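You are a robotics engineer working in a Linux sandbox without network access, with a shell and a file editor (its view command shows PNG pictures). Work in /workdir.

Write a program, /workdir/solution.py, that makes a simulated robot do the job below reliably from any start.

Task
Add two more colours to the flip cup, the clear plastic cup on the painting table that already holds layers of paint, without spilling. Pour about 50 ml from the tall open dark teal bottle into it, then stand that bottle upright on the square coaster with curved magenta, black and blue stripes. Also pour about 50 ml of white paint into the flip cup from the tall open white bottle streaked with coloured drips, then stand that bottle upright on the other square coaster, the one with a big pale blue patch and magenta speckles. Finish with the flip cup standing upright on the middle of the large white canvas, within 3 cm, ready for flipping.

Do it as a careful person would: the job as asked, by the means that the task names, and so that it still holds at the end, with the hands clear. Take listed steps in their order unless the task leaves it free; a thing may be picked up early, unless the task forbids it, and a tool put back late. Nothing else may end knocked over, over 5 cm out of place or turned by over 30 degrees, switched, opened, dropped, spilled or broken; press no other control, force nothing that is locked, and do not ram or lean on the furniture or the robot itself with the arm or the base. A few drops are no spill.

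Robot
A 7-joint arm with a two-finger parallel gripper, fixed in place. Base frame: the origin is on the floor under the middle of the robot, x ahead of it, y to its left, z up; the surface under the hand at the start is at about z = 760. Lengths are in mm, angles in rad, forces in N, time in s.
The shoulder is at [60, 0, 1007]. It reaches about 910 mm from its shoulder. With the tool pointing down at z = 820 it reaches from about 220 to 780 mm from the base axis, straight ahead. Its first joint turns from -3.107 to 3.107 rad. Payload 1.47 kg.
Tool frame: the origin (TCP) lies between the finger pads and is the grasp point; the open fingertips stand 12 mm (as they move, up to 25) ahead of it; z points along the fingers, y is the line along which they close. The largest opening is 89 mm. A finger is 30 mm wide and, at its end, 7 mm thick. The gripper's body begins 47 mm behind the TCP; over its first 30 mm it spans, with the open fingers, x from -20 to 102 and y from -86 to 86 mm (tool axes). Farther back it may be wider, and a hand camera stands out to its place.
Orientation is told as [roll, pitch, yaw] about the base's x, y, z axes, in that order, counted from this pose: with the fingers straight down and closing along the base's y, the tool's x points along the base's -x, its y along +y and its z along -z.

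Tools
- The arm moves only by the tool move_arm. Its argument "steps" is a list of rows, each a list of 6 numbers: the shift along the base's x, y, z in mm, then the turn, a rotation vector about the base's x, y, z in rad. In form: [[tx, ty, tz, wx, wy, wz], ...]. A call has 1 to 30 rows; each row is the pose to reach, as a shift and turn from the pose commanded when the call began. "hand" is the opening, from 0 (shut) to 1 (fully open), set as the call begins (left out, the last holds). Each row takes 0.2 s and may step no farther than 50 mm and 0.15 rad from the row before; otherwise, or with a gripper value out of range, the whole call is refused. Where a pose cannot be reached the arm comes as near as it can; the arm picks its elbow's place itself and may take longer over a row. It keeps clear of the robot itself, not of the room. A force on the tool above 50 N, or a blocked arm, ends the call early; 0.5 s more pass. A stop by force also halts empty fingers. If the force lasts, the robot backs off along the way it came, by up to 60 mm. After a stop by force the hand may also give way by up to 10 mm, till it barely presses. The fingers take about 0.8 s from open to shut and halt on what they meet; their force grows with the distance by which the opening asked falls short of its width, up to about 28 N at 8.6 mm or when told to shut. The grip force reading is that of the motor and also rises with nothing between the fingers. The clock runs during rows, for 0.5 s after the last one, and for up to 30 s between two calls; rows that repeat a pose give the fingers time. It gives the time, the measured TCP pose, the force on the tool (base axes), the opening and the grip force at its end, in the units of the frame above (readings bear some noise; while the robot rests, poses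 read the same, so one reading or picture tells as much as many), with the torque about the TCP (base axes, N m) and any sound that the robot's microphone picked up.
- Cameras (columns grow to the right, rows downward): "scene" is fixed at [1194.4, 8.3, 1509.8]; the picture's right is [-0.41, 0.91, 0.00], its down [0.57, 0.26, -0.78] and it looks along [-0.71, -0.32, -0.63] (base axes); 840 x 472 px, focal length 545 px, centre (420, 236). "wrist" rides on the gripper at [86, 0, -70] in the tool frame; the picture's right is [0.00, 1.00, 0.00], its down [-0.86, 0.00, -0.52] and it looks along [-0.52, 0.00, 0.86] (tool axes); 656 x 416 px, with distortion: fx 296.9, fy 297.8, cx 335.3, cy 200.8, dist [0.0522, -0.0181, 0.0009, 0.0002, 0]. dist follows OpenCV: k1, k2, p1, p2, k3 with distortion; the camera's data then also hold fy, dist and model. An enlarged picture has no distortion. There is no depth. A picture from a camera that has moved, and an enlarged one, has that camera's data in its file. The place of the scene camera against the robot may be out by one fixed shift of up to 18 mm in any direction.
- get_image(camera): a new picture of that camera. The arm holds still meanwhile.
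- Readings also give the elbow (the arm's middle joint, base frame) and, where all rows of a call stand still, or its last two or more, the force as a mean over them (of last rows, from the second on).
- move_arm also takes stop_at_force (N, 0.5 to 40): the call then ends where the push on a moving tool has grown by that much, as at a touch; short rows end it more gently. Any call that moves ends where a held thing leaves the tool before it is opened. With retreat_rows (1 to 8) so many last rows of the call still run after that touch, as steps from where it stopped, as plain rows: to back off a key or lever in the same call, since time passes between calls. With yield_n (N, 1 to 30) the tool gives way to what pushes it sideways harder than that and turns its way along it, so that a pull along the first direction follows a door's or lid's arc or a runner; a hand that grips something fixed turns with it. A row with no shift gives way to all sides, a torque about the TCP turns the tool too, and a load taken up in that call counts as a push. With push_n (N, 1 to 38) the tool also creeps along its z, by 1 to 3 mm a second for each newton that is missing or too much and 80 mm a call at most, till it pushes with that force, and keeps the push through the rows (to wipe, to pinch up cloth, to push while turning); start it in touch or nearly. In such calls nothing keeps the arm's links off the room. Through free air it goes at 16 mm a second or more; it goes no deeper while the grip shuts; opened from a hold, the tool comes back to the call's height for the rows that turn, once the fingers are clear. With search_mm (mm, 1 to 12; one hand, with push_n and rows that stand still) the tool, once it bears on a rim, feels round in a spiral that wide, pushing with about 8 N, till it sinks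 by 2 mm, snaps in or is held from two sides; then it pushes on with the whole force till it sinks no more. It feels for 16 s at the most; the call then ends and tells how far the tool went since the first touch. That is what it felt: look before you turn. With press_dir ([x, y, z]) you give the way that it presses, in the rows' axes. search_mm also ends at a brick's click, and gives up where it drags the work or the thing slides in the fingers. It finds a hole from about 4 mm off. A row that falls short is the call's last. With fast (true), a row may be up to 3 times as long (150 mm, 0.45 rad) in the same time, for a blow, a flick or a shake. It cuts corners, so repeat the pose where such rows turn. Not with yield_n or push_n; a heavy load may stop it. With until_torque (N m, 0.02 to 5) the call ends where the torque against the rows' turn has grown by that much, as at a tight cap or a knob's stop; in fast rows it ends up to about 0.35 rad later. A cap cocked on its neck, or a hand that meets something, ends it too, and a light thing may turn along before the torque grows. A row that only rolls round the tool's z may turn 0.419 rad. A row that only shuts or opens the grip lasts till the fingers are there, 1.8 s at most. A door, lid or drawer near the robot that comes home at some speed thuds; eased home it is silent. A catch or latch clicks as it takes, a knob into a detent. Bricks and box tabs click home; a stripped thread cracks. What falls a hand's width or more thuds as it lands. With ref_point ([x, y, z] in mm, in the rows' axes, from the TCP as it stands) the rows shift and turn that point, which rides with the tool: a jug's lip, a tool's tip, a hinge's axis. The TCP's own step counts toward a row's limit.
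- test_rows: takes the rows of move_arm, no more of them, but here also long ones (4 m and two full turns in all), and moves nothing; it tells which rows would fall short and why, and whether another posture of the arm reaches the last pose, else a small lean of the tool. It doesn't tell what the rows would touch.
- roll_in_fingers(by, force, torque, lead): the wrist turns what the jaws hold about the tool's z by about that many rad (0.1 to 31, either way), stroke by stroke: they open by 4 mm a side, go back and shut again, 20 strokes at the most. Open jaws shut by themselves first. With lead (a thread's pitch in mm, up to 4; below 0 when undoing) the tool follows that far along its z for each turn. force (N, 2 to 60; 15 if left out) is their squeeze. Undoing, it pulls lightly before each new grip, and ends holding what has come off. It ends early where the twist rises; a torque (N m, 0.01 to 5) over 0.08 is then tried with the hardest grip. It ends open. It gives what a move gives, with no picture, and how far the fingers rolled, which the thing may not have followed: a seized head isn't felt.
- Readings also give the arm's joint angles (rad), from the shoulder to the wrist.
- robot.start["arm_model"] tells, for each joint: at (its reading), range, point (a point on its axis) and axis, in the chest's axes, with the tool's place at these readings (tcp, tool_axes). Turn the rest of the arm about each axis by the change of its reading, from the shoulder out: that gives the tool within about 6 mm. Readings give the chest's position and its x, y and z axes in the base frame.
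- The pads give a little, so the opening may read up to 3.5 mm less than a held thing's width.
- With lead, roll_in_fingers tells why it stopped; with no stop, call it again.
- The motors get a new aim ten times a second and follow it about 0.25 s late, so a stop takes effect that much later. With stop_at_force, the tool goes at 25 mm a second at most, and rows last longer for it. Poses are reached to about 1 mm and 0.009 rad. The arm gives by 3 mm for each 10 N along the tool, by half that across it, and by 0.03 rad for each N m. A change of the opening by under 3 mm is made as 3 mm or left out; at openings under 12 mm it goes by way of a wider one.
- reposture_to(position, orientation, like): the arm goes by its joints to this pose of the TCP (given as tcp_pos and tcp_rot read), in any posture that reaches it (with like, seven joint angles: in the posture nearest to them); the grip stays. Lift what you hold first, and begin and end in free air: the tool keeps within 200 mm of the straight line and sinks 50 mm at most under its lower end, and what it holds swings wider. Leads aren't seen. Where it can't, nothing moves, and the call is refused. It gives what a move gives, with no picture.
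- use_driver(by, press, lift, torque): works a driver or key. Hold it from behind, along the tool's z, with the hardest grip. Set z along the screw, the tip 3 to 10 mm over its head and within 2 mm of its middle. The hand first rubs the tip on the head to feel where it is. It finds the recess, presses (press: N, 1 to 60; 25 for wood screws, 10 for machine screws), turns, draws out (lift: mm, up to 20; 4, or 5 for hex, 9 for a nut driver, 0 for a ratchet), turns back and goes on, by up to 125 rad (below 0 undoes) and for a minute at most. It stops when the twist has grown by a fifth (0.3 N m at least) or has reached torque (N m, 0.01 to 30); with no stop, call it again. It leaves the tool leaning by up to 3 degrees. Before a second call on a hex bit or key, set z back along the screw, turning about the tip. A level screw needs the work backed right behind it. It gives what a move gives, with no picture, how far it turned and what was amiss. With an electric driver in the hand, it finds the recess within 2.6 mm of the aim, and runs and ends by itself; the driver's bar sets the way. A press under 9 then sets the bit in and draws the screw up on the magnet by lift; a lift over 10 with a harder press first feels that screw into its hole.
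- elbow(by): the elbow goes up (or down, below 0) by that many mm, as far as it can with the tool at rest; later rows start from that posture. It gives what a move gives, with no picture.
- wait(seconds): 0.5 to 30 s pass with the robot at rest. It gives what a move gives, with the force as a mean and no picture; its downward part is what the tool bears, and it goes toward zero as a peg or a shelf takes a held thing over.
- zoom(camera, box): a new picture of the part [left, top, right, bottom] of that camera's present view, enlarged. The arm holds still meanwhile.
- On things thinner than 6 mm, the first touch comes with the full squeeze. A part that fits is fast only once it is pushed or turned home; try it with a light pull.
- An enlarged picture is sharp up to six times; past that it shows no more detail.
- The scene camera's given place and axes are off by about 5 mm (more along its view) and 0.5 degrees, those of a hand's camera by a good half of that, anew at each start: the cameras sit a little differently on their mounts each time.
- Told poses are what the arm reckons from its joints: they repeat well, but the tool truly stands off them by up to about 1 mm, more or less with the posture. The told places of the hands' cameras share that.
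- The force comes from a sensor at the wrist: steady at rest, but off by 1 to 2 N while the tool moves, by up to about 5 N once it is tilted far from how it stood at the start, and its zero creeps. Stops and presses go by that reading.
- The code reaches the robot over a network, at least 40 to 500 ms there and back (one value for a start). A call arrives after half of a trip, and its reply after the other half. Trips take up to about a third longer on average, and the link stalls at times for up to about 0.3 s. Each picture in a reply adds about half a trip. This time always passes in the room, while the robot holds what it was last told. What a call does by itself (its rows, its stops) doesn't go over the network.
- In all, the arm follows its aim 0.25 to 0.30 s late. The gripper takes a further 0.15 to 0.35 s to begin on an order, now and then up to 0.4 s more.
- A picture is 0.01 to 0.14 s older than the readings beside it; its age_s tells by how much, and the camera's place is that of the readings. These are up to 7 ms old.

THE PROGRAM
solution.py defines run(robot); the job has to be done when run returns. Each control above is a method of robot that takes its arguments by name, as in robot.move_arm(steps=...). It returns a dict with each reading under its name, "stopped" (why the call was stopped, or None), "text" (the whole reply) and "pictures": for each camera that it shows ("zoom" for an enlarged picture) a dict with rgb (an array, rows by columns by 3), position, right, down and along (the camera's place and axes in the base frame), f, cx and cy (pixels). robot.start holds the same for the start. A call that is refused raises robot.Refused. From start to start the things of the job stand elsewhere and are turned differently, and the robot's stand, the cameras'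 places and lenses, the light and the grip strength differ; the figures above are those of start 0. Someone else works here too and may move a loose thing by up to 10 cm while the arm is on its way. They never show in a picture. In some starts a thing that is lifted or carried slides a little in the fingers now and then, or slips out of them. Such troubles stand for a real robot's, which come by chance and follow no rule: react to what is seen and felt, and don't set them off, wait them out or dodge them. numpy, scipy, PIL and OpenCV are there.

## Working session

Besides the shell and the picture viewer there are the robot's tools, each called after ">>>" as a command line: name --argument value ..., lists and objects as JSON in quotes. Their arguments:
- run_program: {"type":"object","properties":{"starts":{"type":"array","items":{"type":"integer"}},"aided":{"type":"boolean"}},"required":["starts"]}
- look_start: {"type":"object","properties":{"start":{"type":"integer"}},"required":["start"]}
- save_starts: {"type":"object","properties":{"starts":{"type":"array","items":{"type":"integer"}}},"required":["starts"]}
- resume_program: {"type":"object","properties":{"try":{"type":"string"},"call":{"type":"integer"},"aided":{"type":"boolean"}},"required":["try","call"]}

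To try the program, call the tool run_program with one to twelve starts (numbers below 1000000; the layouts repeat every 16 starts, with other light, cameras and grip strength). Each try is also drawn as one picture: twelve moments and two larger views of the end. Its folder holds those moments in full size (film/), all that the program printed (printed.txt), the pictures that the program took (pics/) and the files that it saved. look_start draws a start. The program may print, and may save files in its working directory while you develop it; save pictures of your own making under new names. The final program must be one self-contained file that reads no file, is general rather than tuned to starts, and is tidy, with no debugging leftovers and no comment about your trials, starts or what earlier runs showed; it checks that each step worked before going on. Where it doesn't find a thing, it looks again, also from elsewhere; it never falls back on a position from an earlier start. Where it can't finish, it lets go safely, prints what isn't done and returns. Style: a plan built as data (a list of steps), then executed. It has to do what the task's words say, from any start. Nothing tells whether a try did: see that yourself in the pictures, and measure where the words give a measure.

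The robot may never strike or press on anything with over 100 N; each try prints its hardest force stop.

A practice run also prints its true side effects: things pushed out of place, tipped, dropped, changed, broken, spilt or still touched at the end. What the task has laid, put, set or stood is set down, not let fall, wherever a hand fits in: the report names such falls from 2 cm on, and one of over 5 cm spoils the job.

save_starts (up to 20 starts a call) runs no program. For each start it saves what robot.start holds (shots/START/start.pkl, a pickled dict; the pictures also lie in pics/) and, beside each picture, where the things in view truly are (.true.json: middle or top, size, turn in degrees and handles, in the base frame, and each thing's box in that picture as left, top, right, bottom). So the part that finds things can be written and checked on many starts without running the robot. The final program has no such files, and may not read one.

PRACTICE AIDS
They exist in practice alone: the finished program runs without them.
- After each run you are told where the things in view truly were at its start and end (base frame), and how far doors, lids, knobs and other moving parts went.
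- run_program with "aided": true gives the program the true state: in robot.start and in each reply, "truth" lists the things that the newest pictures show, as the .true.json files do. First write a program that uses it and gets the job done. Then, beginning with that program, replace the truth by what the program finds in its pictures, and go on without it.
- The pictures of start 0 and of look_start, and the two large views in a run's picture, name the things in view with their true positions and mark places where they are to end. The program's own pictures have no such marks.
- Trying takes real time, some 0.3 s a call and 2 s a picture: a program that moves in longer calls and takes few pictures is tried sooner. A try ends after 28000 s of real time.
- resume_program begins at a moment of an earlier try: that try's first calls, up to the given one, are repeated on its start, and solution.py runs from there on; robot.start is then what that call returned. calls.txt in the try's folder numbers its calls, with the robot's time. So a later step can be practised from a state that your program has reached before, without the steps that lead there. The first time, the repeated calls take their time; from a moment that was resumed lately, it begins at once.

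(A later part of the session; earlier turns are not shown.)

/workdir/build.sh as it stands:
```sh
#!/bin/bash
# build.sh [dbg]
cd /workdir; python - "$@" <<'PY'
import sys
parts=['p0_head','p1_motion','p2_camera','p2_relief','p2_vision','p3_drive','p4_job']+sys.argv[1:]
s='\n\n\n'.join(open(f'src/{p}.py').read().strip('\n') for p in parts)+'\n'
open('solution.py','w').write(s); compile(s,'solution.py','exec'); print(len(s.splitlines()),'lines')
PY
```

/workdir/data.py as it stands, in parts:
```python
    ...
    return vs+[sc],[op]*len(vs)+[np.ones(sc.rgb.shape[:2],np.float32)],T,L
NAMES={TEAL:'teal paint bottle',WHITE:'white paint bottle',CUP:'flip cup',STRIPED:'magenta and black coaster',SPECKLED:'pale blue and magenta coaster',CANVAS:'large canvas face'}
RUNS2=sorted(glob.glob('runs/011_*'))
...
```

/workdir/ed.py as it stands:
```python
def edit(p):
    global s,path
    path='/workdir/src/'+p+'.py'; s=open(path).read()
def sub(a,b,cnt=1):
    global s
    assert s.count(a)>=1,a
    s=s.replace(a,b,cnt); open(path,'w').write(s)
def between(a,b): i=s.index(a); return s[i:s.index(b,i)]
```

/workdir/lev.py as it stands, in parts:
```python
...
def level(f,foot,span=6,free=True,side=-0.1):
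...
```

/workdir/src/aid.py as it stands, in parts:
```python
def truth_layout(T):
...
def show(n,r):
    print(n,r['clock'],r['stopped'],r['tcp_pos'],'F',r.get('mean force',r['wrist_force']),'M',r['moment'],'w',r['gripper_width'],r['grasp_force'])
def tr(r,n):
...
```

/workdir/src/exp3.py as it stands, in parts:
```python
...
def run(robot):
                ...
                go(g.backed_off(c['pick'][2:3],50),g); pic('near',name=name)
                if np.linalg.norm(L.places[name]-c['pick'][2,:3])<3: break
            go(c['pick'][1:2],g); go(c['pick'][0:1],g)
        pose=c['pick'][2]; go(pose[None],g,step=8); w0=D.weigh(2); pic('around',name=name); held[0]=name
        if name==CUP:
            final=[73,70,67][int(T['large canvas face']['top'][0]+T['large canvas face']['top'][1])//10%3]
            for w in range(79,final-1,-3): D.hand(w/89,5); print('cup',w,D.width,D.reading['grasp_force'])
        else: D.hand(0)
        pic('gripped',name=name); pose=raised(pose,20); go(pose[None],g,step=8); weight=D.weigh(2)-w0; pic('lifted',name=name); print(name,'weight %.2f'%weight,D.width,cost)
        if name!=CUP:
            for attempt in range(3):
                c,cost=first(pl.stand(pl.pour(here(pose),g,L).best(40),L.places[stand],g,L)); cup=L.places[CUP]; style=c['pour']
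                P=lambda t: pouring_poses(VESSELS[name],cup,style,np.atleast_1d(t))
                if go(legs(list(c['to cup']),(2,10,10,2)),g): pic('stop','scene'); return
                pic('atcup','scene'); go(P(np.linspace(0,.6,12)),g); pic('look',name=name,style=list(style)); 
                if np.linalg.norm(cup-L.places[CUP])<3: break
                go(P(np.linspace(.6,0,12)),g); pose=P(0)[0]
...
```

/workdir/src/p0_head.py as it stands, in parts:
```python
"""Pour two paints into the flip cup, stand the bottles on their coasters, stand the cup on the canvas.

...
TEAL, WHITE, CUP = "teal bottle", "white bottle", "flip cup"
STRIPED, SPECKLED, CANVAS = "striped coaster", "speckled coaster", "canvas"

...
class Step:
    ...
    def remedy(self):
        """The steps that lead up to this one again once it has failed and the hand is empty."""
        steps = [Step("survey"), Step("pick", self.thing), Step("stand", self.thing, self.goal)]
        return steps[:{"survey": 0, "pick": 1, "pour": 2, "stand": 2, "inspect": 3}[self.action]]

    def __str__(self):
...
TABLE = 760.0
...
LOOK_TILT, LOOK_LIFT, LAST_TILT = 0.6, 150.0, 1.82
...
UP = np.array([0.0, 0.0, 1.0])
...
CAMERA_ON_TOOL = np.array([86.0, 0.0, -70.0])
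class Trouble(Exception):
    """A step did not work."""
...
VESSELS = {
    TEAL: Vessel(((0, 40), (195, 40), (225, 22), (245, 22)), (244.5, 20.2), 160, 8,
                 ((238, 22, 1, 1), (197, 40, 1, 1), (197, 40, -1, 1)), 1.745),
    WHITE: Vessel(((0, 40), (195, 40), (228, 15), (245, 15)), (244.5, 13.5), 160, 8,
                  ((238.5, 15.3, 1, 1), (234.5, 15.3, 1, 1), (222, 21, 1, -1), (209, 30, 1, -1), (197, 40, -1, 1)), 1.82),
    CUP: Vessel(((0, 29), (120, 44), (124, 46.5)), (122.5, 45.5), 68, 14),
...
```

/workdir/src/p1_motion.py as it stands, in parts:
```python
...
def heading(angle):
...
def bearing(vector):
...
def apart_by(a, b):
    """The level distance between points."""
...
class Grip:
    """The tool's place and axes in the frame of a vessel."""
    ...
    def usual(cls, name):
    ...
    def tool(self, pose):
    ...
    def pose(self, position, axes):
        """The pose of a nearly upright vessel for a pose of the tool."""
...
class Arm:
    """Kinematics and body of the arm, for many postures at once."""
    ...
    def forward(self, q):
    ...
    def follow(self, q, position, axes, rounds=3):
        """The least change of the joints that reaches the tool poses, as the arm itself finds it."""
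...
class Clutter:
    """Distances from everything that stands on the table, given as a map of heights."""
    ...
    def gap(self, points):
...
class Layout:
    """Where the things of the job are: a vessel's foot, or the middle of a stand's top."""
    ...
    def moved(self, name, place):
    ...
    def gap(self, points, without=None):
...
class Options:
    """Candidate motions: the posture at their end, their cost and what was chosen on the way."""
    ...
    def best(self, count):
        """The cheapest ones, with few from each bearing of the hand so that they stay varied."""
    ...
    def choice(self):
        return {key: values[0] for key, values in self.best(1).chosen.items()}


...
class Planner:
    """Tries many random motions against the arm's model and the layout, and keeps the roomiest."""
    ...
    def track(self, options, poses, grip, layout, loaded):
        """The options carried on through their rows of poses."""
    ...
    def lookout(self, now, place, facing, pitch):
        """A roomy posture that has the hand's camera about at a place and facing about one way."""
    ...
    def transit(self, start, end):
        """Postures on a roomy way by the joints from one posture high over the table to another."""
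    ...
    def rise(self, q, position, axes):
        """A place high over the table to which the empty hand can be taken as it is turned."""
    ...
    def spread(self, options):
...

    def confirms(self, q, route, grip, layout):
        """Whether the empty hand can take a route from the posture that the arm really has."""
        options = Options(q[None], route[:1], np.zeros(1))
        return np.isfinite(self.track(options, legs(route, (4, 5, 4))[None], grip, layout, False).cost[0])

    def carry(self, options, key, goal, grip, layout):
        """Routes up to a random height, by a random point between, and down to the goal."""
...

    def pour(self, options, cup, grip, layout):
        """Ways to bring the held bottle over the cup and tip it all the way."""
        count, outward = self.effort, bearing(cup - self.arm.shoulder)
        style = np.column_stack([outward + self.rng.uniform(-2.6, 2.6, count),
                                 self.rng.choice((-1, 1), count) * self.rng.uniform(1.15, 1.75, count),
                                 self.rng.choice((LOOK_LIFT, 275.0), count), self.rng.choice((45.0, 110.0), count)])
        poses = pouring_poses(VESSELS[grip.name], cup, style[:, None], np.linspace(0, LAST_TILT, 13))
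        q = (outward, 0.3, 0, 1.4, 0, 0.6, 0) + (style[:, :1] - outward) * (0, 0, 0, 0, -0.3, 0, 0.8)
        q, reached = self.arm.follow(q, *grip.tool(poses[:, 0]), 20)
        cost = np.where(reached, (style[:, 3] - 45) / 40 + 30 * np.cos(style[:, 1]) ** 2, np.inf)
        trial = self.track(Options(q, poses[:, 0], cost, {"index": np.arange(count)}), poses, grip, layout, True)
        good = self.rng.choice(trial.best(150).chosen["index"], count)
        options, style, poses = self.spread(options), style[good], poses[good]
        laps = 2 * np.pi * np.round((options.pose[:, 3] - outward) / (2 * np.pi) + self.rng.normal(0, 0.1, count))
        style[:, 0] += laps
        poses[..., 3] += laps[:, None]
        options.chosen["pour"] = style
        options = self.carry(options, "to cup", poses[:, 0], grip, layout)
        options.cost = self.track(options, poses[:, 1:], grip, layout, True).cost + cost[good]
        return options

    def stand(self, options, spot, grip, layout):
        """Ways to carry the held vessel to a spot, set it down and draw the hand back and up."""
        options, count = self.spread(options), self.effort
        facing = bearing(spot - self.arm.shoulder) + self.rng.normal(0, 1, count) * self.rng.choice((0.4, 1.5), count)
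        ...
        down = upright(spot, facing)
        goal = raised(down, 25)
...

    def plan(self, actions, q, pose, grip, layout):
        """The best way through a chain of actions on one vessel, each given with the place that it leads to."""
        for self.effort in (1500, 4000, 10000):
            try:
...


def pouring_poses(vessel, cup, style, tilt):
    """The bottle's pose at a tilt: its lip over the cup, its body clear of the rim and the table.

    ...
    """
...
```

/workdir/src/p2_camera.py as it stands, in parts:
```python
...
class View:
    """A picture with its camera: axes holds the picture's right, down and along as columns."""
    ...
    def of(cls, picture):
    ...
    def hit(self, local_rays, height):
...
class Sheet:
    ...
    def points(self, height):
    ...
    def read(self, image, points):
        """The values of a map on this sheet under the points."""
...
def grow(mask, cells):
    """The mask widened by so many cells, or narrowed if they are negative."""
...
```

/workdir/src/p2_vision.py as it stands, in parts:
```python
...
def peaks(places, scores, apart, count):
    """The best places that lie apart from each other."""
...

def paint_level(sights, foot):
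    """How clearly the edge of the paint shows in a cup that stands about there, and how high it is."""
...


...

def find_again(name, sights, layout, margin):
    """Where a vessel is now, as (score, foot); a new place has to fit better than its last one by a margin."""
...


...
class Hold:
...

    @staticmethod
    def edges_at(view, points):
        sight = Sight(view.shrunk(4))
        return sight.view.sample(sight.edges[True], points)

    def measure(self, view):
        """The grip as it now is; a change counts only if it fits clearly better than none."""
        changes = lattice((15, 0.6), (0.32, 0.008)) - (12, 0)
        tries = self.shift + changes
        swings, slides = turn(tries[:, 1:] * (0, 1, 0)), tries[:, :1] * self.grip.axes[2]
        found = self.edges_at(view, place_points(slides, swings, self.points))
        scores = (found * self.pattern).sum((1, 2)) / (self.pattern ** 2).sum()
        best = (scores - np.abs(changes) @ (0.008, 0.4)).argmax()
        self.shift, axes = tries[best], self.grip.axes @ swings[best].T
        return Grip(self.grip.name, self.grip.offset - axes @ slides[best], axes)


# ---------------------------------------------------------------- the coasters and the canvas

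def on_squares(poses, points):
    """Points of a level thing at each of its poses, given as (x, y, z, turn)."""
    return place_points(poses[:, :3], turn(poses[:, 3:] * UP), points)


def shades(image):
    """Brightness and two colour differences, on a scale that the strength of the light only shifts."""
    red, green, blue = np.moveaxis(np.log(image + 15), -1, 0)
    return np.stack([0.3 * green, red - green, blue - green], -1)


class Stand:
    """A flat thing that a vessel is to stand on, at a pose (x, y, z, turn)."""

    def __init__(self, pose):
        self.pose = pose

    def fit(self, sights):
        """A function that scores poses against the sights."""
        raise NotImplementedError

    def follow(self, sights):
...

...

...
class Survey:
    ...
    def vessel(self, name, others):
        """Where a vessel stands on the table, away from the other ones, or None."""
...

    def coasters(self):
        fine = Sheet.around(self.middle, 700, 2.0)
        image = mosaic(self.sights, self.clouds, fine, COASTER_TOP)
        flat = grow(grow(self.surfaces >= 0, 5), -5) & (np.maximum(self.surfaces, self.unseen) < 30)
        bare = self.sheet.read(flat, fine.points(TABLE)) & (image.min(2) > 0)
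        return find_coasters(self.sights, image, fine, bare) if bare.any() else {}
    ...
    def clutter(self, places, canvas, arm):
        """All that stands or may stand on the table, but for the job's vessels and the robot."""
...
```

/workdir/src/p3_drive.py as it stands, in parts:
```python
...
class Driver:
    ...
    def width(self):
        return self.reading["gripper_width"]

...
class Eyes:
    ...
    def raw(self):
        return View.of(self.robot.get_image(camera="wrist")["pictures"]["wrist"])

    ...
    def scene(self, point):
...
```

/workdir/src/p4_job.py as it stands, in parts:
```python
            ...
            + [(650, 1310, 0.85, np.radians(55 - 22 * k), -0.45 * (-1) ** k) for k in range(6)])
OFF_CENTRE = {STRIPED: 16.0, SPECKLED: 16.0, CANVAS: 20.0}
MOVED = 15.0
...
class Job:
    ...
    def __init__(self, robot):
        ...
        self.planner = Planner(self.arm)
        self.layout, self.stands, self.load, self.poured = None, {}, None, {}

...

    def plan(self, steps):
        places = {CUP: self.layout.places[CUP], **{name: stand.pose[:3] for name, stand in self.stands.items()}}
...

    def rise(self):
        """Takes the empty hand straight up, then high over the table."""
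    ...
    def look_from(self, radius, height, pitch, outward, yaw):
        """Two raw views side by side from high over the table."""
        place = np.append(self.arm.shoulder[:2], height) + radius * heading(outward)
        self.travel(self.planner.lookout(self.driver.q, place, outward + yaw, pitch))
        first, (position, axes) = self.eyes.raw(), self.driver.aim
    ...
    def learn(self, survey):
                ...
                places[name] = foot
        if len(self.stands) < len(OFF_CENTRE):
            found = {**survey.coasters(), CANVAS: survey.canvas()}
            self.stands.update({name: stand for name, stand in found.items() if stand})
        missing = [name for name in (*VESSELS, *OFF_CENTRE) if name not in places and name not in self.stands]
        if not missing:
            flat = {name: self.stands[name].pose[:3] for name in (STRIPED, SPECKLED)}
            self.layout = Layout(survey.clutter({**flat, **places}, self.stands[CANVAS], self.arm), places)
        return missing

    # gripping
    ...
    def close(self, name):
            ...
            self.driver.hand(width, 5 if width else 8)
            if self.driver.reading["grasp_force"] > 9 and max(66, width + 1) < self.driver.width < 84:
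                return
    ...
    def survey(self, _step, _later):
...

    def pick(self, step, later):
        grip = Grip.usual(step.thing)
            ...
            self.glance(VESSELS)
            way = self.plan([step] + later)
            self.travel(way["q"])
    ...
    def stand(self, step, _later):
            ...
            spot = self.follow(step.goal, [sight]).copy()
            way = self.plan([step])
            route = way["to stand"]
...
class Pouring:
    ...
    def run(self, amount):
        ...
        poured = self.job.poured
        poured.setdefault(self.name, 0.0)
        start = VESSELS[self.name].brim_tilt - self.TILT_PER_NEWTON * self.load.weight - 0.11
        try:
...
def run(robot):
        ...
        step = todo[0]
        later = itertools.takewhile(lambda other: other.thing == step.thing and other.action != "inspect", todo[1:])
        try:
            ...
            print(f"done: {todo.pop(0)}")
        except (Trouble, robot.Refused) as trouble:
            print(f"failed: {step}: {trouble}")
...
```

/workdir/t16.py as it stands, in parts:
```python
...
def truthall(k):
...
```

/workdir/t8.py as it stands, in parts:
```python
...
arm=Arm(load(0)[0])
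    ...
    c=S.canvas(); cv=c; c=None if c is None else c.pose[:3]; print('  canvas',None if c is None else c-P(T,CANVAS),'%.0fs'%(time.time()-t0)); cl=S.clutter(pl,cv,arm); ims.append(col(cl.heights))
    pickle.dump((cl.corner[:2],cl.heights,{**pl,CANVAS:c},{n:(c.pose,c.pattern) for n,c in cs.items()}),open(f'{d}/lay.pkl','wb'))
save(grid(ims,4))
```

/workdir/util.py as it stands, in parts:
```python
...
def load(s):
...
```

```bash
cd /workdir; python - <<'EOF'
exec(open('/workdir/ed.py').read())
edit('p1_motion')
sub(between('    def pour(self, options','    def stand(self, options'),'''    @staticmethod
    def style_cost(style):
        """A bottle is best tipped low, and across the fingers, where its weight cannot swing it in them."""
        return (style[:, 3] - 45) / 65 + 30 * np.cos(style[:, 1]) ** 2

    def pour_styles(self, cup, grip, layout, count):
        """Random styles of pouring into a cup, each tried from a usual posture."""
        outward = bearing(cup - self.arm.shoulder)
        style = np.column_stack([outward + self.rng.uniform(-2.2, 2.2, count),
                                 self.rng.choice((-1, 1), count) * self.rng.uniform(1.25, 1.75, count),
                                 self.rng.choice((LOOK_LIFT, 275.0), count), self.rng.choice((45.0, 110.0), count)])
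        poses = pouring_poses(VESSELS[grip.name], cup, style[:, None], np.linspace(0, LAST_TILT, 13))
        q = (outward, 0.3, 0, 1.4, 0, 0.6, 0) + (style[:, :1] - outward) * (0, 0, 0, 0, -0.3, 0, 0.8)
        q, reached = self.arm.follow(q, *grip.tool(poses[:, 0]), 15)
        options = Options(q, poses[:, 0], np.where(reached, self.style_cost(style), np.inf), {"pour": style})
        return self.track(options, poses, grip, layout, True)

    def cramping(self, cup, bottles, layout):
        """How cramped it is at worst to pour into a cup there from bottles that are then put in given places."""
        layout, worst = layout.moved(CUP, cup), 0.0
        for name, place in bottles.items():
            worst = max(worst, np.sort(self.pour_styles(cup, Grip.usual(name), layout, 700).cost)[4])
            layout = layout.moved(name, place)
        return worst

    def pour(self, options, cup, grip, layout):
        """Ways to bring the held bottle over the cup and tip it all the way."""
        options, count = self.spread(options), self.effort
        style = self.rng.choice(self.pour_styles(cup, grip, layout, count).best(150).chosen["pour"], count)
        laps = (options.pose[:, 3] - bearing(cup - self.arm.shoulder)) / (2 * np.pi) + self.rng.normal(0, 0.1, count)
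        style[:, 0] += 2 * np.pi * np.round(laps)
        poses = pouring_poses(VESSELS[grip.name], cup, style[:, None], np.linspace(0, LAST_TILT, 13))
        options.chosen["pour"] = style
        options = self.carry(options, "to cup", poses[:, 0], grip, layout)
        options.cost = self.track(options, poses[:, 1:], grip, layout, True).cost + self.style_cost(style)
        return options

''')
sub('''        return {key: values[0] for key, values in self.best(1).chosen.items()}''','''        best = self.best(1)
        return {"cost": best.cost[0], **{key: values[0] for key, values in best.chosen.items()}}''')
edit('p0_head')
sub('''STRIPED, SPECKLED, CANVAS = "striped coaster", "speckled coaster", "canvas"''','''STRIPED, SPECKLED, CANVAS, CLEARING = "striped coaster", "speckled coaster", "canvas", "clear spot"''')
sub('''    Step("survey"),
''','''    Step("survey"),
    Step("make room"),
''')
sub('''[Step("survey"), Step("pick", self.thing), Step("stand", self.thing, self.goal)]
        return steps[:{"survey": 0, "pick": 1, "pour": 2, "stand": 2, "inspect": 3}[self.action]]''','''[Step("survey"), Step("make room"), Step("pick", self.thing), Step("stand", self.thing, self.goal)]
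        return steps[:{"survey": 0, "make room": 1, "pick": 2, "pour": 3, "stand": 3, "inspect": 4}[self.action]]''')
edit('p2_vision')
sub('''    """A flat thing that a vessel is to stand on, at a pose (x, y, z, turn)."""

    def __init__(self, pose):
        self.pose = pose

    def fit(self, sights):
        """A function that scores poses against the sights."""
        raise NotImplementedError
''','''    """A flat place that a vessel is to stand on, at a pose (x, y, z, turn)."""

    def __init__(self, pose):
        self.pose = pose

    def fit(self, _sights):
        """A function that scores poses against the sights; a spot on the table has nothing to be known by."""
        return lambda poses: np.zeros(len(poses))
''')
sub('''    def coasters(self):''','''    def flat(self):
        return grow(grow(self.surfaces >= 0, 5), -5) & (np.maximum(self.surfaces, self.unseen) < 30)

    def clearings(self):
        """Spots with nothing but table around them."""
        return self.sheet.points(TABLE)[::3, ::3][grow(self.flat() & (self.surfaces < 20), -6)[::3, ::3]]

    def coasters(self):''')
sub('''        flat = grow(grow(self.surfaces >= 0, 5), -5) & (np.maximum(self.surfaces, self.unseen) < 30)
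        bare = self.sheet.read(flat,''','''        bare = self.sheet.read(self.flat(),''')
edit('p4_job')
sub('''OFF_CENTRE = {STRIPED: 16.0, SPECKLED: 16.0, CANVAS: 20.0}''','''OFF_CENTRE = {STRIPED: 16.0, SPECKLED: 16.0, CANVAS: 20.0, CLEARING: np.inf}''')
sub('''        self.layout, self.stands, self.load, self.poured = None, {}, None, {}''','''        self.layout, self.stands, self.clearings = None, {}, None
        self.load, self.poured = None, {TEAL: 0.0, WHITE: 0.0}''')
sub('''        poured.setdefault(self.name, 0.0)
''','')
sub(between('    def plan(self, steps)','    def rise(self)'),'''    def plan(self, step, later):
        """A way to do a step that leaves a way to do the next ones with the same vessel."""
        steps = [step, *itertools.takewhile(lambda other: other.action in ("pour", "stand"), later)]
        places = {CUP: self.layout.places[CUP], **{name: stand.pose[:3] for name, stand in self.stands.items()}}
        grip = self.load.grip if self.load else Grip.usual(step.thing)
        return self.planner.plan([(each.action, places.get(each.goal)) for each in steps],
                                 self.driver.q, grip.pose(*self.driver.aim), grip, self.layout)

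''')
sub('self.plan([step] + later)','self.plan(step, later)',2)
sub('self.plan([step])','self.plan(step, [])')
sub('''        if len(self.stands) < len(OFF_CENTRE):''','''        if not self.layout:''')
sub('''(*VESSELS, *OFF_CENTRE) if name not in places and name not in self.stands]''','''(*VESSELS, STRIPED, SPECKLED, CANVAS) if name not in {**places, **self.stands}]''')
sub('''self.stands[CANVAS], self.arm), places)
''','''self.stands[CANVAS], self.arm), places)
            self.clearings = survey.clearings()
''')
sub('''    def pick(self, step, later):''','''    def make_room(self, _step, later):
        """Further steps that shift the cup, if there would be too little room to pour into it where it stands."""
        bottles = {pour.thing: self.stands[stand.goal].pose[:3] for pour, stand in zip(later, later[1:]) if pour.action == "pour"}
        cup = self.layout.places[CUP]
        here = self.planner.cramping(cup, bottles, self.layout)
        if here < 6 or any(step.goal == CLEARING for step in later):
            return []
        taken = [self.layout.places[TEAL], self.layout.places[WHITE], self.stands[STRIPED].pose, self.stands[SPECKLED].pose]
        spots = self.clearings[np.min([apart_by(self.clearings, place) for place in taken], 0) > 125]
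        spots = peaks(spots, -apart_by(spots, cup), 45, 24)
        costs = [self.planner.cramping(spot, bottles, self.layout) + apart_by(spot, cup) / 250 for spot in spots]
        if min(costs, default=np.inf) >= here - 1:
            return []
        self.stands[CLEARING] = Stand(np.append(spots[np.argmin(costs)], 0))
        return [Step("pick", CUP), Step("stand", CUP, CLEARING)]

    def pick(self, step, later):''')
sub(between('        later = itertools.takewhile(lambda other: other.thing','        except (Trouble, robot.Refused) as trouble'),'''        try:
            todo[:1] = getattr(job, step.action.replace(" ", "_"))(step, todo[1:]) or []
            print(f"done: {step}")
''')
EOF
./build.sh; sed -i "s/for n,c in cs.items()}),open/for n,c in cs.items()},S.clearings()),open/" t8.py; python t8.py >/dev/null
cat > t14.py <<'EOF'
exec(open('t16.py').read().split("if __name__")[0])
for k in map(int,sys.argv[1:]):
    st,T=truthall(k); L=truth_layout(T); arm=Arm(st); pl=Planner(arm); d=f'runs/011_start{k+16}'; places=L.places
    pts=np.stack(np.meshgrid(np.arange(-300,900,30.),np.arange(-700,1000,30.),[TABLE]),-1).reshape(-1,3); clear=pts[(L.clutter.gap(pts+5*UP)>60)&((pts-places[CANVAS])@(heading(np.radians(T['large canvas face']['yaw']-90)))>-170)]
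    if os.path.exists(d) and k%8:
        corner,H,places,_,clear=pickle.load(open(f'{d}/lay.pkl','rb')); L=Layout(Clutter(corner,H),{n:places[n] for n in VESSELS})
    L=Layout(L.clutter,{n:places[n] for n in VESSELS})
    sc=View.of(st['pictures']['scene']); b0=bearing(sc.hit(UP,TABLE)-arm.shoulder); q=np.array(st['joint angles']); out=[]; t0=time.time()
    for r,z,pit,off,yaw in ([(390, 1330, 1.12, np.radians(-60 + 24 * k), 0.55 * (-1) ** k) for k in range(6)]+ [(650, 1310, 0.85, np.radians(55 - 22 * k), -0.45 * (-1) ** k) for k in range(6)]):
        place=np.append(arm.shoulder[:2],z)+r*heading(b0+off)
        try:
            e=pl.lookout(q,place,b0+off+yaw,pit); w=pl.transit(q,e); q=e; p,a=arm.forward(q[None])[:2]
            out.append('%d/%d'%(np.linalg.norm(p[0]+a[0]@CAMERA_ON_TOOL-place),len(w)))
        except Trouble as e: out.append('X')
    bottles={TEAL:places[STRIPED],WHITE:places[SPECKLED]}; cup=places[CUP]; here=pl.cramping(cup,bottles,L); print(k,*out,'here %.1f'%here); jobs=[(TEAL,places[STRIPED]),(WHITE,places[SPECKLED]),(CUP,places[CANVAS])]
    if here>=6:
        t0=time.time(); spots=clear[np.min([apart_by(clear,places[n]) for n in (TEAL,WHITE,STRIPED,SPECKLED)],0)>125]; spots=peaks(spots,-apart_by(spots,cup),45,24)
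        costs=np.array([pl.cramping(s,bottles,L)+apart_by(s,cup)/250 for s in spots]); s=spots[costs.argmin()]; print('   spot',s-cup,np.sort(costs)[:4],costs.argmin(),'%.0fs'%(time.time()-t0)); jobs.insert(0,(CUP,s))
    out=''
    for n,s in jobs:
        t0=time.time()
        try:
            c=pl.plan([('pick',None)]+[('pour',L.places[CUP])]*(n!=CUP)+[('stand',s)],q,np.zeros(6),Grip.usual(n),L)
            out+=f" | {n[:5]} e{pl.effort} c{c['cost']:.1f} w{c.get('pour',[0,0])[1]:.2f} t{len(pl.transit(q,c['q']))} {time.time()-t0:.0f}s"
        except Trouble as e: out+=f' | {n} {e}'
        L=L.moved(n,s)
    print('  ',out,flush=True)
EOF
export OMP_NUM_THREADS=1 OPENBLAS_NUM_THREADS=1; (python t14.py 0 1 2 3 4 5 6 7 > o1.txt 2>&1 &  python t14.py 8 9 10 11 12 13 14 15 > o2.txt 2>&1; wait); cat o1.txt o2.txt
```

```text
1676 lines
0 2/4 3/1 8/2 0/2 6/2 6/1 0/1 2/2 2/2 10/2 6/1 7/1 here 4.2
    | teal  e1500 c8.6 w1.51 t3 6s | white e1500 c12.3 w-1.42 t2 8s | flip  e1500 c5.2 w0.00 t2 3s
1 2/2 4/1 0/2 12/1 0/1 76/1 78/2 7/1 13/1 2/1 5/2 5/2 here 8.1
   spot [  -2.55 -121.55    0.  ] [5.49 5.91 8.52 8.67] 1 15s
    | flip  e1500 c1.5 w0.00 t2 4s | teal  e1500 c16.9 w-1.54 t2 9s | white e1500 c9.1 w-1.49 t2 10s | flip  e1500 c3.6 w0.00 t1 5s
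2 2/1 4/1 0/1 37/1 42/2 186/5 X X X X 1/4 4/2 here 4.3
    | teal  e1500 c23.4 w1.54 t3 8s | white e1500 c8.8 w-1.51 t2 10s | flip  e1500 c3.9 w0.00 t1 4s
3 5/2 3/2 1/2 0/1 0/2 48/1 52/2 7/1 13/2 2/2 5/2 5/2 here 5.1
    | teal  e1500 c9.9 w-1.53 t2 10s | white e1500 c8.0 w-1.49 t2 11s | flip  e1500 c5.5 w0.00 t2 4s
4 5/2 3/2 1/2 0/1 0/2 32/1 11/2 1/2 4/2 5/2 8/1 3/1 here inf
   spot [198.5 -65.2   0. ] [5.19 5.91 5.96 6.21] 12 19s
    | flip  e1500 c6.5 w0.00 t2 4s | teal  e1500 c13.2 w-1.48 t2 9s | white e1500 c8.7 w-1.46 t2 6s | flip  e1500 c5.4 w0.00 t1 2s
5 2/2 4/2 1/2 0/1 0/2 76/1 52/2 7/1 13/1 3/1 4/2 3/2 here inf
   spot [-48. 169.   0.] [5.21 5.42 5.59 5.82] 10 22s
    | flip  e1500 c5.6 w0.00 t2 4s | teal  e1500 c26.6 w-1.28 t3 6s | white e1500 c8.9 w-1.54 t2 7s | flip  e1500 c4.5 w0.00 t1 3s
6 2/2 4/2 1/2 5/1 0/1 76/1 52/2 7/1 13/1 3/1 4/2 3/2 here 6.0
    | teal  e1500 c12.1 w-1.41 t2 8s | white e1500 c8.2 w-1.48 t2 9s | flip  e1500 c4.1 w0.00 t1 4s
7 4/2 4/1 0/2 9/2 8/1 122/1 93/2 5/1 0/2 1/2 4/2 3/2 here 5.3
    | teal  e1500 c14.2 w-1.57 t2 5s | white e1500 c7.9 w-1.49 t2 6s | flip  e1500 c6.1 w0.00 t1 2s
8 2/3 3/1 8/2 26/1 14/2 1/2 1/1 2/2 2/2 10/2 6/1 7/1 here 3.9
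    | teal  e1500 c9.4 w1.58 t3 6s | white e1500 c10.7 w1.54 t3 6s | flip  e1500 c5.1 w0.00 t2 2s
9 1/2 3/1 1/2 0/1 0/2 54/1 11/2 1/2 4/2 5/2 8/1 3/1 here 19.2
   spot [  61. -100.    0.] [4.83 5.23 5.29 5.45] 6 17s
    | flip  e1500 c1.5 w0.00 t2 4s | teal  e1500 c15.8 w-1.58 t2 9s | white e1500 c7.9 w-1.49 t2 10s | flip  e1500 c6.1 w0.00 t1 4s
10 1/2 3/1 1/2 0/1 0/2 54/1 52/2 7/1 13/2 2/2 5/2 5/2 here 5.7
    | teal  e1500 c9.8 w-1.46 t2 9s | white e1500 c10.6 w-1.45 t2 10s | flip  e1500 c5.1 w0.00 t2 4s
11 2/1 4/1 0/2 9/2 8/1 122/1 93/2 5/1 0/2 1/2 4/2 3/2 here inf
   spot [ 74.3 -85.7   0. ] [5.55 6.27 6.46 6.86] 1 16s
    | flip  e1500 c2.1 w0.00 t2 4s | teal  e1500 c20.8 w1.66 t3 9s | white e1500 c10.5 w-1.45 t2 11s | flip  e1500 c4.2 w0.00 t1 4s
12 4/2 3/2 1/2 0/1 0/2 32/1 1/2 1/2 4/2 5/2 8/1 3/1 here 5.0
    | teal  e1500 c19.2 w1.54 t3 8s | white e1500 c8.3 w-1.45 t2 10s | flip  e1500 c4.0 w0.00 t1 3s
13 9/2 1/2 1/2 0/1 0/2 54/1 11/2 1/2 4/2 5/2 8/1 3/1 here 11.6
   spot [ 14. -48.   0.] [5.52 6.93 7.15 7.83] 2 12s
    | flip  e1500 c1.1 w0.00 t2 4s | teal  e1500 c14.2 w-1.51 t2 8s | white e1500 c10.5 w-1.41 t2 8s | flip  e1500 c4.2 w0.00 t1 3s
14 5/2 3/2 1/2 0/1 0/2 54/1 52/1 8/1 4/2 5/2 8/1 3/1 here 6.0
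   spot [ -8. -56.   0.] [4.39 6.44 6.92 6.95] 1 11s
    | flip  e1500 c2.6 w0.00 t2 4s | teal  e1500 c11.1 w-1.39 t2 7s | white e1500 c8.8 w-1.47 t2 8s | flip  e1500 c4.2 w0.00 t1 3s
15 5/2 3/2 1/2 0/1 0/2 32/1 11/2 1/2 4/2 5/2 8/1 3/1 here 5.2
    | teal  e1500 c12.0 w-1.45 t2 5s | white e1500 c8.9 w-1.45 t2 5s | flip  e1500 c4.1 w0.00 t1 2s
```

```bash
cd /workdir; python - <<'EOF'
exec(open('/workdir/ed.py').read())
edit('p1_motion')
sub(between('        for self.effort in (1500','def pouring_poses'),'''        ways = []
        for self.effort, good_enough in ((1500, 11), (4000, 20), (10000, np.inf)):
            with contextlib.suppress(Trouble):
                options = Options(q[None], pose[None], np.zeros(1))
                for action, place in actions:
                    options = self.pick(grip, layout) if action == "pick" else getattr(self, action)(options, place, grip, layout)
                ways = sorted(ways + [options.choice()], key=lambda way: way["cost"])
            if ways and ways[0]["cost"] < good_enough:
                return ways[0]
        raise Trouble(f"no clear way was found for the {grip.name}")


''')
edit('p4_job')
sub('''        place = np.append(self.arm.shoulder[:2], height) + radius * heading(outward)
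''','''        outward = min(outward, bearing(self.arm.post - self.arm.shoulder[:2]) - 0.3)
        place = np.append(self.arm.shoulder[:2], height) + radius * heading(outward)
''')
sub('if here < 6 or','if here < 7 or')
EOF
cat > src/dbg.py <<'EOF'
import json, time, pickle, traceback
NAMES={TEAL:'teal paint bottle',WHITE:'white paint bottle',CUP:'flip cup',STRIPED:'magenta and black coaster',SPECKLED:'pale blue and magenta coaster',CANVAS:'large canvas face'}
np.set_printoptions(precision=2,suppress=True,linewidth=200)
class G: clock=0; pic=0; T={}; job=None; weights=[]
def log(*a):
    with open('log.txt','a') as f: print('%6.1f p%03d'%(G.clock,G.pic),*a,file=f)
def true(n):
    t=G.T.get(NAMES.get(n)); return None if t is None else np.array(t.get('centre',t.get('top')),float)
def err(n,p):
    t=true(n); return '' if t is None or p is None else 'err %s'%(np.array(p[:2])-t[:2]).round(1)
class Spy:
    def __init__(s,r): s.r=r; s.start=r.start; s.Refused=r.Refused; s.see(r.start)
    def see(s,x):
        G.clock=x.get('clock',G.clock)
        for t in x.get('truth',[]):
            n=t['name']; k='centre' if 'centre' in t else 'top'; held=G.job and G.job.load and NAMES[G.job.load.grip.name]==n
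            if n in G.T and n in NAMES.values() and not held and np.linalg.norm(np.subtract(t[k],G.T[n][k]))>3: log('TRUTH MOVED',n,G.T[n][k],t[k],t.get('tilt'))
            G.T[n]=t
    def __getattr__(s,n):
        def f(**k):
            try: x=getattr(s.r,n)(**k)
            except s.Refused as e: log('REFUSED',n,str(e)[:150]); raise
            if n in('get_image','zoom'): G.pic+=1
            s.see(x)
            if x.get('stopped'): log('stopped',x['stopped'][:70],x['tcp_pos'],x['wrist_force'],x['gripper_width'])
            if x.get('sound') or x.get('sounds'): log('SOUND',x.get('sound'),x.get('sounds'))
            return x
        return f
def wrap(owner,name,after):
    f=owner[name] if isinstance(owner,dict) else getattr(owner,name)
    def g(*a,**k):
        t=time.process_time(); r=f(*a,**k); G.dt=time.process_time()-t; after(r,*a,**k); return r
    owner.__setitem__(name,g) if isinstance(owner,dict) else setattr(owner,name,g)
def _fa(r,name,sights,layout,margin):
    log('find',name[:5],'scene' if margin>0.15 else 'wrist','%.2f'%r[0],'shift',None if r[1] is None else (r[1]-layout.places[name])[:2].round(1),err(name,r[1]))
wrap(globals(),'find_again',_fa)
wrap(Job,'__init__',lambda r,j,*a: setattr(G,'job',j))
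def _learn(r,j,s):
    log('survey',len(s.sights),'missing',r,'errors',j.eyes.errors['wrist'],j.eyes.errors['scene'],'%.0fs'%G.dt)
    if not r:
        log(*[f'{n[:6]} {err(n,p)}' for n,p in {**j.layout.places,**{n:s.pose for n,s in j.stands.items()}}.items()])
        pickle.dump((j.eyes.errors,j.eyes.past_fingers,j.layout.clutter.corner[:2],j.layout.clutter.heights,j.layout.places,{n:vars(s) for n,s in j.stands.items()}),open('state.pkl','wb'))
wrap(Job,'learn',_learn)
wrap(Job,'make_room',lambda r,j,*a: log('make room',[str(s) for s in r],CLEARING in j.stands and j.stands[CLEARING].pose[:2]-j.layout.places[CUP][:2]))
wrap(Planner,'plan',lambda r,p,acts,q,pose,g,L: log('plan',[a for a,_ in acts],g.name[:5],'cost %.1f e%d %.0fs'%(r['cost'],p.effort,G.dt),r.get('pour','')))
wrap(Job,'travel',lambda r,j,q: np.abs(j.driver.q-q).max()>0.1 and log('travel off',q,j.driver.q))
wrap(Planner,'confirms',lambda r,*a: r or log('not confirmed'))
wrap(Job,'follow',lambda r,j,g,s: log('follow',g[:6],r.round(0),err(g,r),'%.0fs'%G.dt))
wrap(Hold,'measure',lambda r,h,v: log('hold',h.shift,'w',G.job.driver.width))
wrap(Job,'close',lambda r,j,n: log('closed',j.driver.width,j.driver.reading['grasp_force'],j.driver.reading['wrist_force']))
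wrap(Job,'pick',lambda r,j,*a: log('picked weight %.2f'%j.load.weight))
wrap(Job,'lower',lambda r,j: log('lowered',j.pose()))
def _look(r,p):
    log('LEVEL',p.name[:5],'%.1f'%r,'score %.2f'%G.level[0],'cup',p.job.layout.places[CUP]); p.job.eyes.scene(p.cup+80*UP)
wrap(globals(),'paint_level',lambda r,*a: setattr(G,'level',r))
wrap(Pouring,'look',_look)
wrap(Driver,'weigh',lambda r,d,s: G.weights.append((d.clock,s,r,float(np.arccos(np.clip(d.aim[1][2]@G.job.load.grip.axes[2],-1,1))) if G.job.load else 0)))
def _dose(r,p,w): log('DOSE',p.name[:5],'wanted %.1f felt %.1f tilt %.3f'%(w,*r),'weight %.2f'%p.load.weight); json.dump(G.weights,open('weights.json','w'))
wrap(Pouring,'dose',_dose)
wrap(Job,'let_go',lambda r,j: log('let go'))
_run,_print=run,print
def print(*a,**k):
    if 'file' in k: return _print(*a,**k)
    log('##',*a)
    if not str(a[0]).startswith('done'): _print(*a)
def run(robot):
    try: _run(Spy(robot))
    except Exception: log(traceback.format_exc()); raise
    _print('poured',{k[:5]:round(v) for k,v in G.job.poured.items()},'clock',G.clock)
EOF
./build.sh dbg
```

```text
1746 lines
```

>>> run_program --starts '[32,35]' --aided true

```text
start 32: the program ran to its end; ended at 327 s after 192 calls; force stops 0; side effects: teal bottle is still touched; picture: runs/012_start32/film.png
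truly, at the start (base frame, mm): teal paint bottle middle [264.0, -143.0, 882.0], turned 3.0 degrees; flip cup middle [513.0, -279.0, 822.0], turned -119.0 degrees; magenta and black coaster middle [502.0, -83.0, 763.0], turned -144.0 degrees; white paint bottle middle [279.0, -281.0, 882.0], turned 90.0 degrees; pale blue and magenta coaster middle [795.0, -289.0, 763.0], turned -163.0 degrees; large canvas face top [450.0, -600.0, 839.0], turned 90.0 degrees; plastic riser middle [292.0, -368.0, 791.0], turned 90.0 degrees; white paint bottle cap middle [375.0, -261.0, 778.0], turned 45.0 degrees; magenta paint bottle cap middle [260.0, 0.0, 925.0], turned 90.0 degrees; teal paint bottle cap middle [346.0, -180.0, 770.0], turned 90.0 degrees
truly, at the end (base frame, mm): teal paint bottle middle [264.0, -144.0, 883.0], turned 7.0 degrees; flip cup middle [513.0, -279.0, 822.0], turned -119.0 degrees; magenta and black coaster middle [502.0, -83.0, 763.0], turned -144.0 degrees; white paint bottle middle [279.0, -281.0, 882.0], turned 90.0 degrees; pale blue and magenta coaster middle [795.0, -289.0, 763.0], turned -163.0 degrees; large canvas face top [450.0, -600.0, 839.0], turned 90.0 degrees; magenta paint bottle cap middle [260.0, 0.0, 925.0], turned 90.0 degrees; magenta paint bottle middle [260.0, 0.0, 845.0], turned 90.0 degrees; teal paint bottle cap middle [346.0, -180.0, 770.0], turned 90.0 degrees; white paint bottle cap middle [375.0, -261.0, 778.0], turned 45.0 degrees; black paint bottle middle [255.0, 85.0, 845.0], turned 90.0 degrees; plastic riser middle [292.0, -368.0, 791.0], turned 90.0 degrees; kitchen scale middle [440.0, 105.0, 769.0], turned 90.0 degrees; purple coated stir stick middle [650.0, 0.0, 761.0], turned 176.0 degrees; plastic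 riser middle [611.0, -394.0, 791.0], turned 90.0 degrees; clean stir stick middle [654.0, 30.0, 761.0], turned 179.0 degrees
truly, parts that move: torch gas knob turns from 0 (shut) to 120 (open) degrees: 0 at the start, 0 to 0 on the way, 0 at the end; torch igniter slides from 0 (shut) to 6 (open) mm: -0 at the start, -0 to -0 on the way, -0 at the end; pouring medium pump slides from 0 (shut) to 13 (open) mm: -0 at the start, -0 to -0 on the way, -0 at the end
failed: stand teal bottle -> striped coaster: nothing was felt under the teal bottle
could not let go and get clear: nothing was felt under the teal bottle
not done: survey; make room; pick teal bottle; stand teal bottle -> striped coaster; pick white bottle; pour 50 ml from white bottle -> flip cup; stand white bottle -> speckled coaster; pick flip cup; stand flip cup -> canvas; inspect teal bottle -> striped coaster; inspect white bottle -> speckled coaster; inspect flip cup -> canvas
poured {'teal ': 48, 'white': 0} clock 327.1

start 35: the program ran to its end; ended at 326 s after 183 calls; force stops 0; side effects: teal bottle is still touched; picture: runs/012_start35/film.png
truly, at the start (base frame, mm): teal paint bottle middle [5.0, 392.0, 882.0], turned -91.0 degrees; flip cup middle [236.0, 541.0, 822.0], turned -71.0 degrees; magenta and black coaster middle [39.0, 589.0, 763.0], turned 100.0 degrees; white paint bottle middle [231.0, 329.0, 882.0], turned -180.0 degrees; pale blue and magenta coaster middle [202.0, 692.0, 763.0], turned -62.0 degrees; large canvas face top [550.0, 500.0, 839.0], turned 180.0 degrees; magenta paint bottle cap middle [-50.0, 310.0, 925.0], turned 180.0 degrees; black paint bottle cap middle [-135.0, 305.0, 925.0], turned 180.0 degrees; magenta paint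 bottle middle [-50.0, 310.0, 845.0], turned -180.0 degrees; torch gas knob middle [-250.0, 291.0, 909.0], turned to 0.0 degrees (shut 0.0, open 120.0); black paint bottle middle [-135.0, 305.0, 845.0], turned -180.0 degrees; torch igniter middle [-250.0, 265.0, 883.0], slid to -0.0 (shut 0.0, open 6.0); butane torch middle [-250.0, 317.0, 831.0], turned 180.0 degrees
truly, at the end (base frame, mm): teal paint bottle middle [5.0, 392.0, 883.0], turned -96.0 degrees; flip cup middle [236.0, 541.0, 822.0], turned -71.0 degrees; magenta and black coaster middle [39.0, 589.0, 763.0], turned 100.0 degrees; white paint bottle middle [231.0, 329.0, 882.0], turned -180.0 degrees; pale blue and magenta coaster middle [202.0, 692.0, 763.0], turned -62.0 degrees; large canvas face top [550.0, 500.0, 839.0], turned 180.0 degrees; magenta paint bottle cap middle [-50.0, 310.0, 925.0], turned 180.0 degrees; magenta paint bottle middle [-50.0, 310.0, 845.0], turned -180.0 degrees; black paint bottle cap middle [-135.0, 305.0, 925.0], turned 180.0 degrees; black paint bottle middle [-135.0, 305.0, 845.0], turned -180.0 degrees; teal paint bottle cap middle [130.0, 396.0, 770.0], turned 180.0 degrees; kitchen scale middle [-155.0, 490.0, 769.0], turned 180.0 degrees; white paint bottle cap middle [211.0, 425.0, 778.0], turned 135.0 degrees; torch gas knob middle [-250.0, 291.0, 909.0], turned to 0.0 degrees (shut 0.0, open 120.0); butane torch middle [-250.0, 317.0, 831.0], turned 180.0 degrees; torch igniter middle [-250.0, 265.0, 883.0], slid to -0.0 (shut 0.0, open 6.0)
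truly, parts that move: torch gas knob turns from 0 (shut) to 120 (open) degrees: 0 at the start, 0 to 0 on the way, 0 at the end; torch igniter slides from 0 (shut) to 6 (open) mm: -0 at the start, -0 to -0 on the way, -0 at the end; kitchen scale tare button slides from 0 (shut) to 2 (open) mm: -0 at the start, -0 to -0 on the way, -0 at the end; pouring medium pump slides from 0 (shut) to 13 (open) mm: -0 at the start, -0 to -0 on the way, -0 at the end
failed: stand teal bottle -> striped coaster: nothing was felt under the teal bottle
could not let go and get clear: nothing was felt under the teal bottle
not done: survey; make room; pick teal bottle; stand teal bottle -> striped coaster; pick white bottle; pour 50 ml from white bottle -> flip cup; stand white bottle -> speckled coaster; pick flip cup; stand flip cup -> canvas; inspect teal bottle -> striped coaster; inspect white bottle -> speckled coaster; inspect flip cup -> canvas
poured {'teal ': 69, 'white': 0} clock 326.2
```

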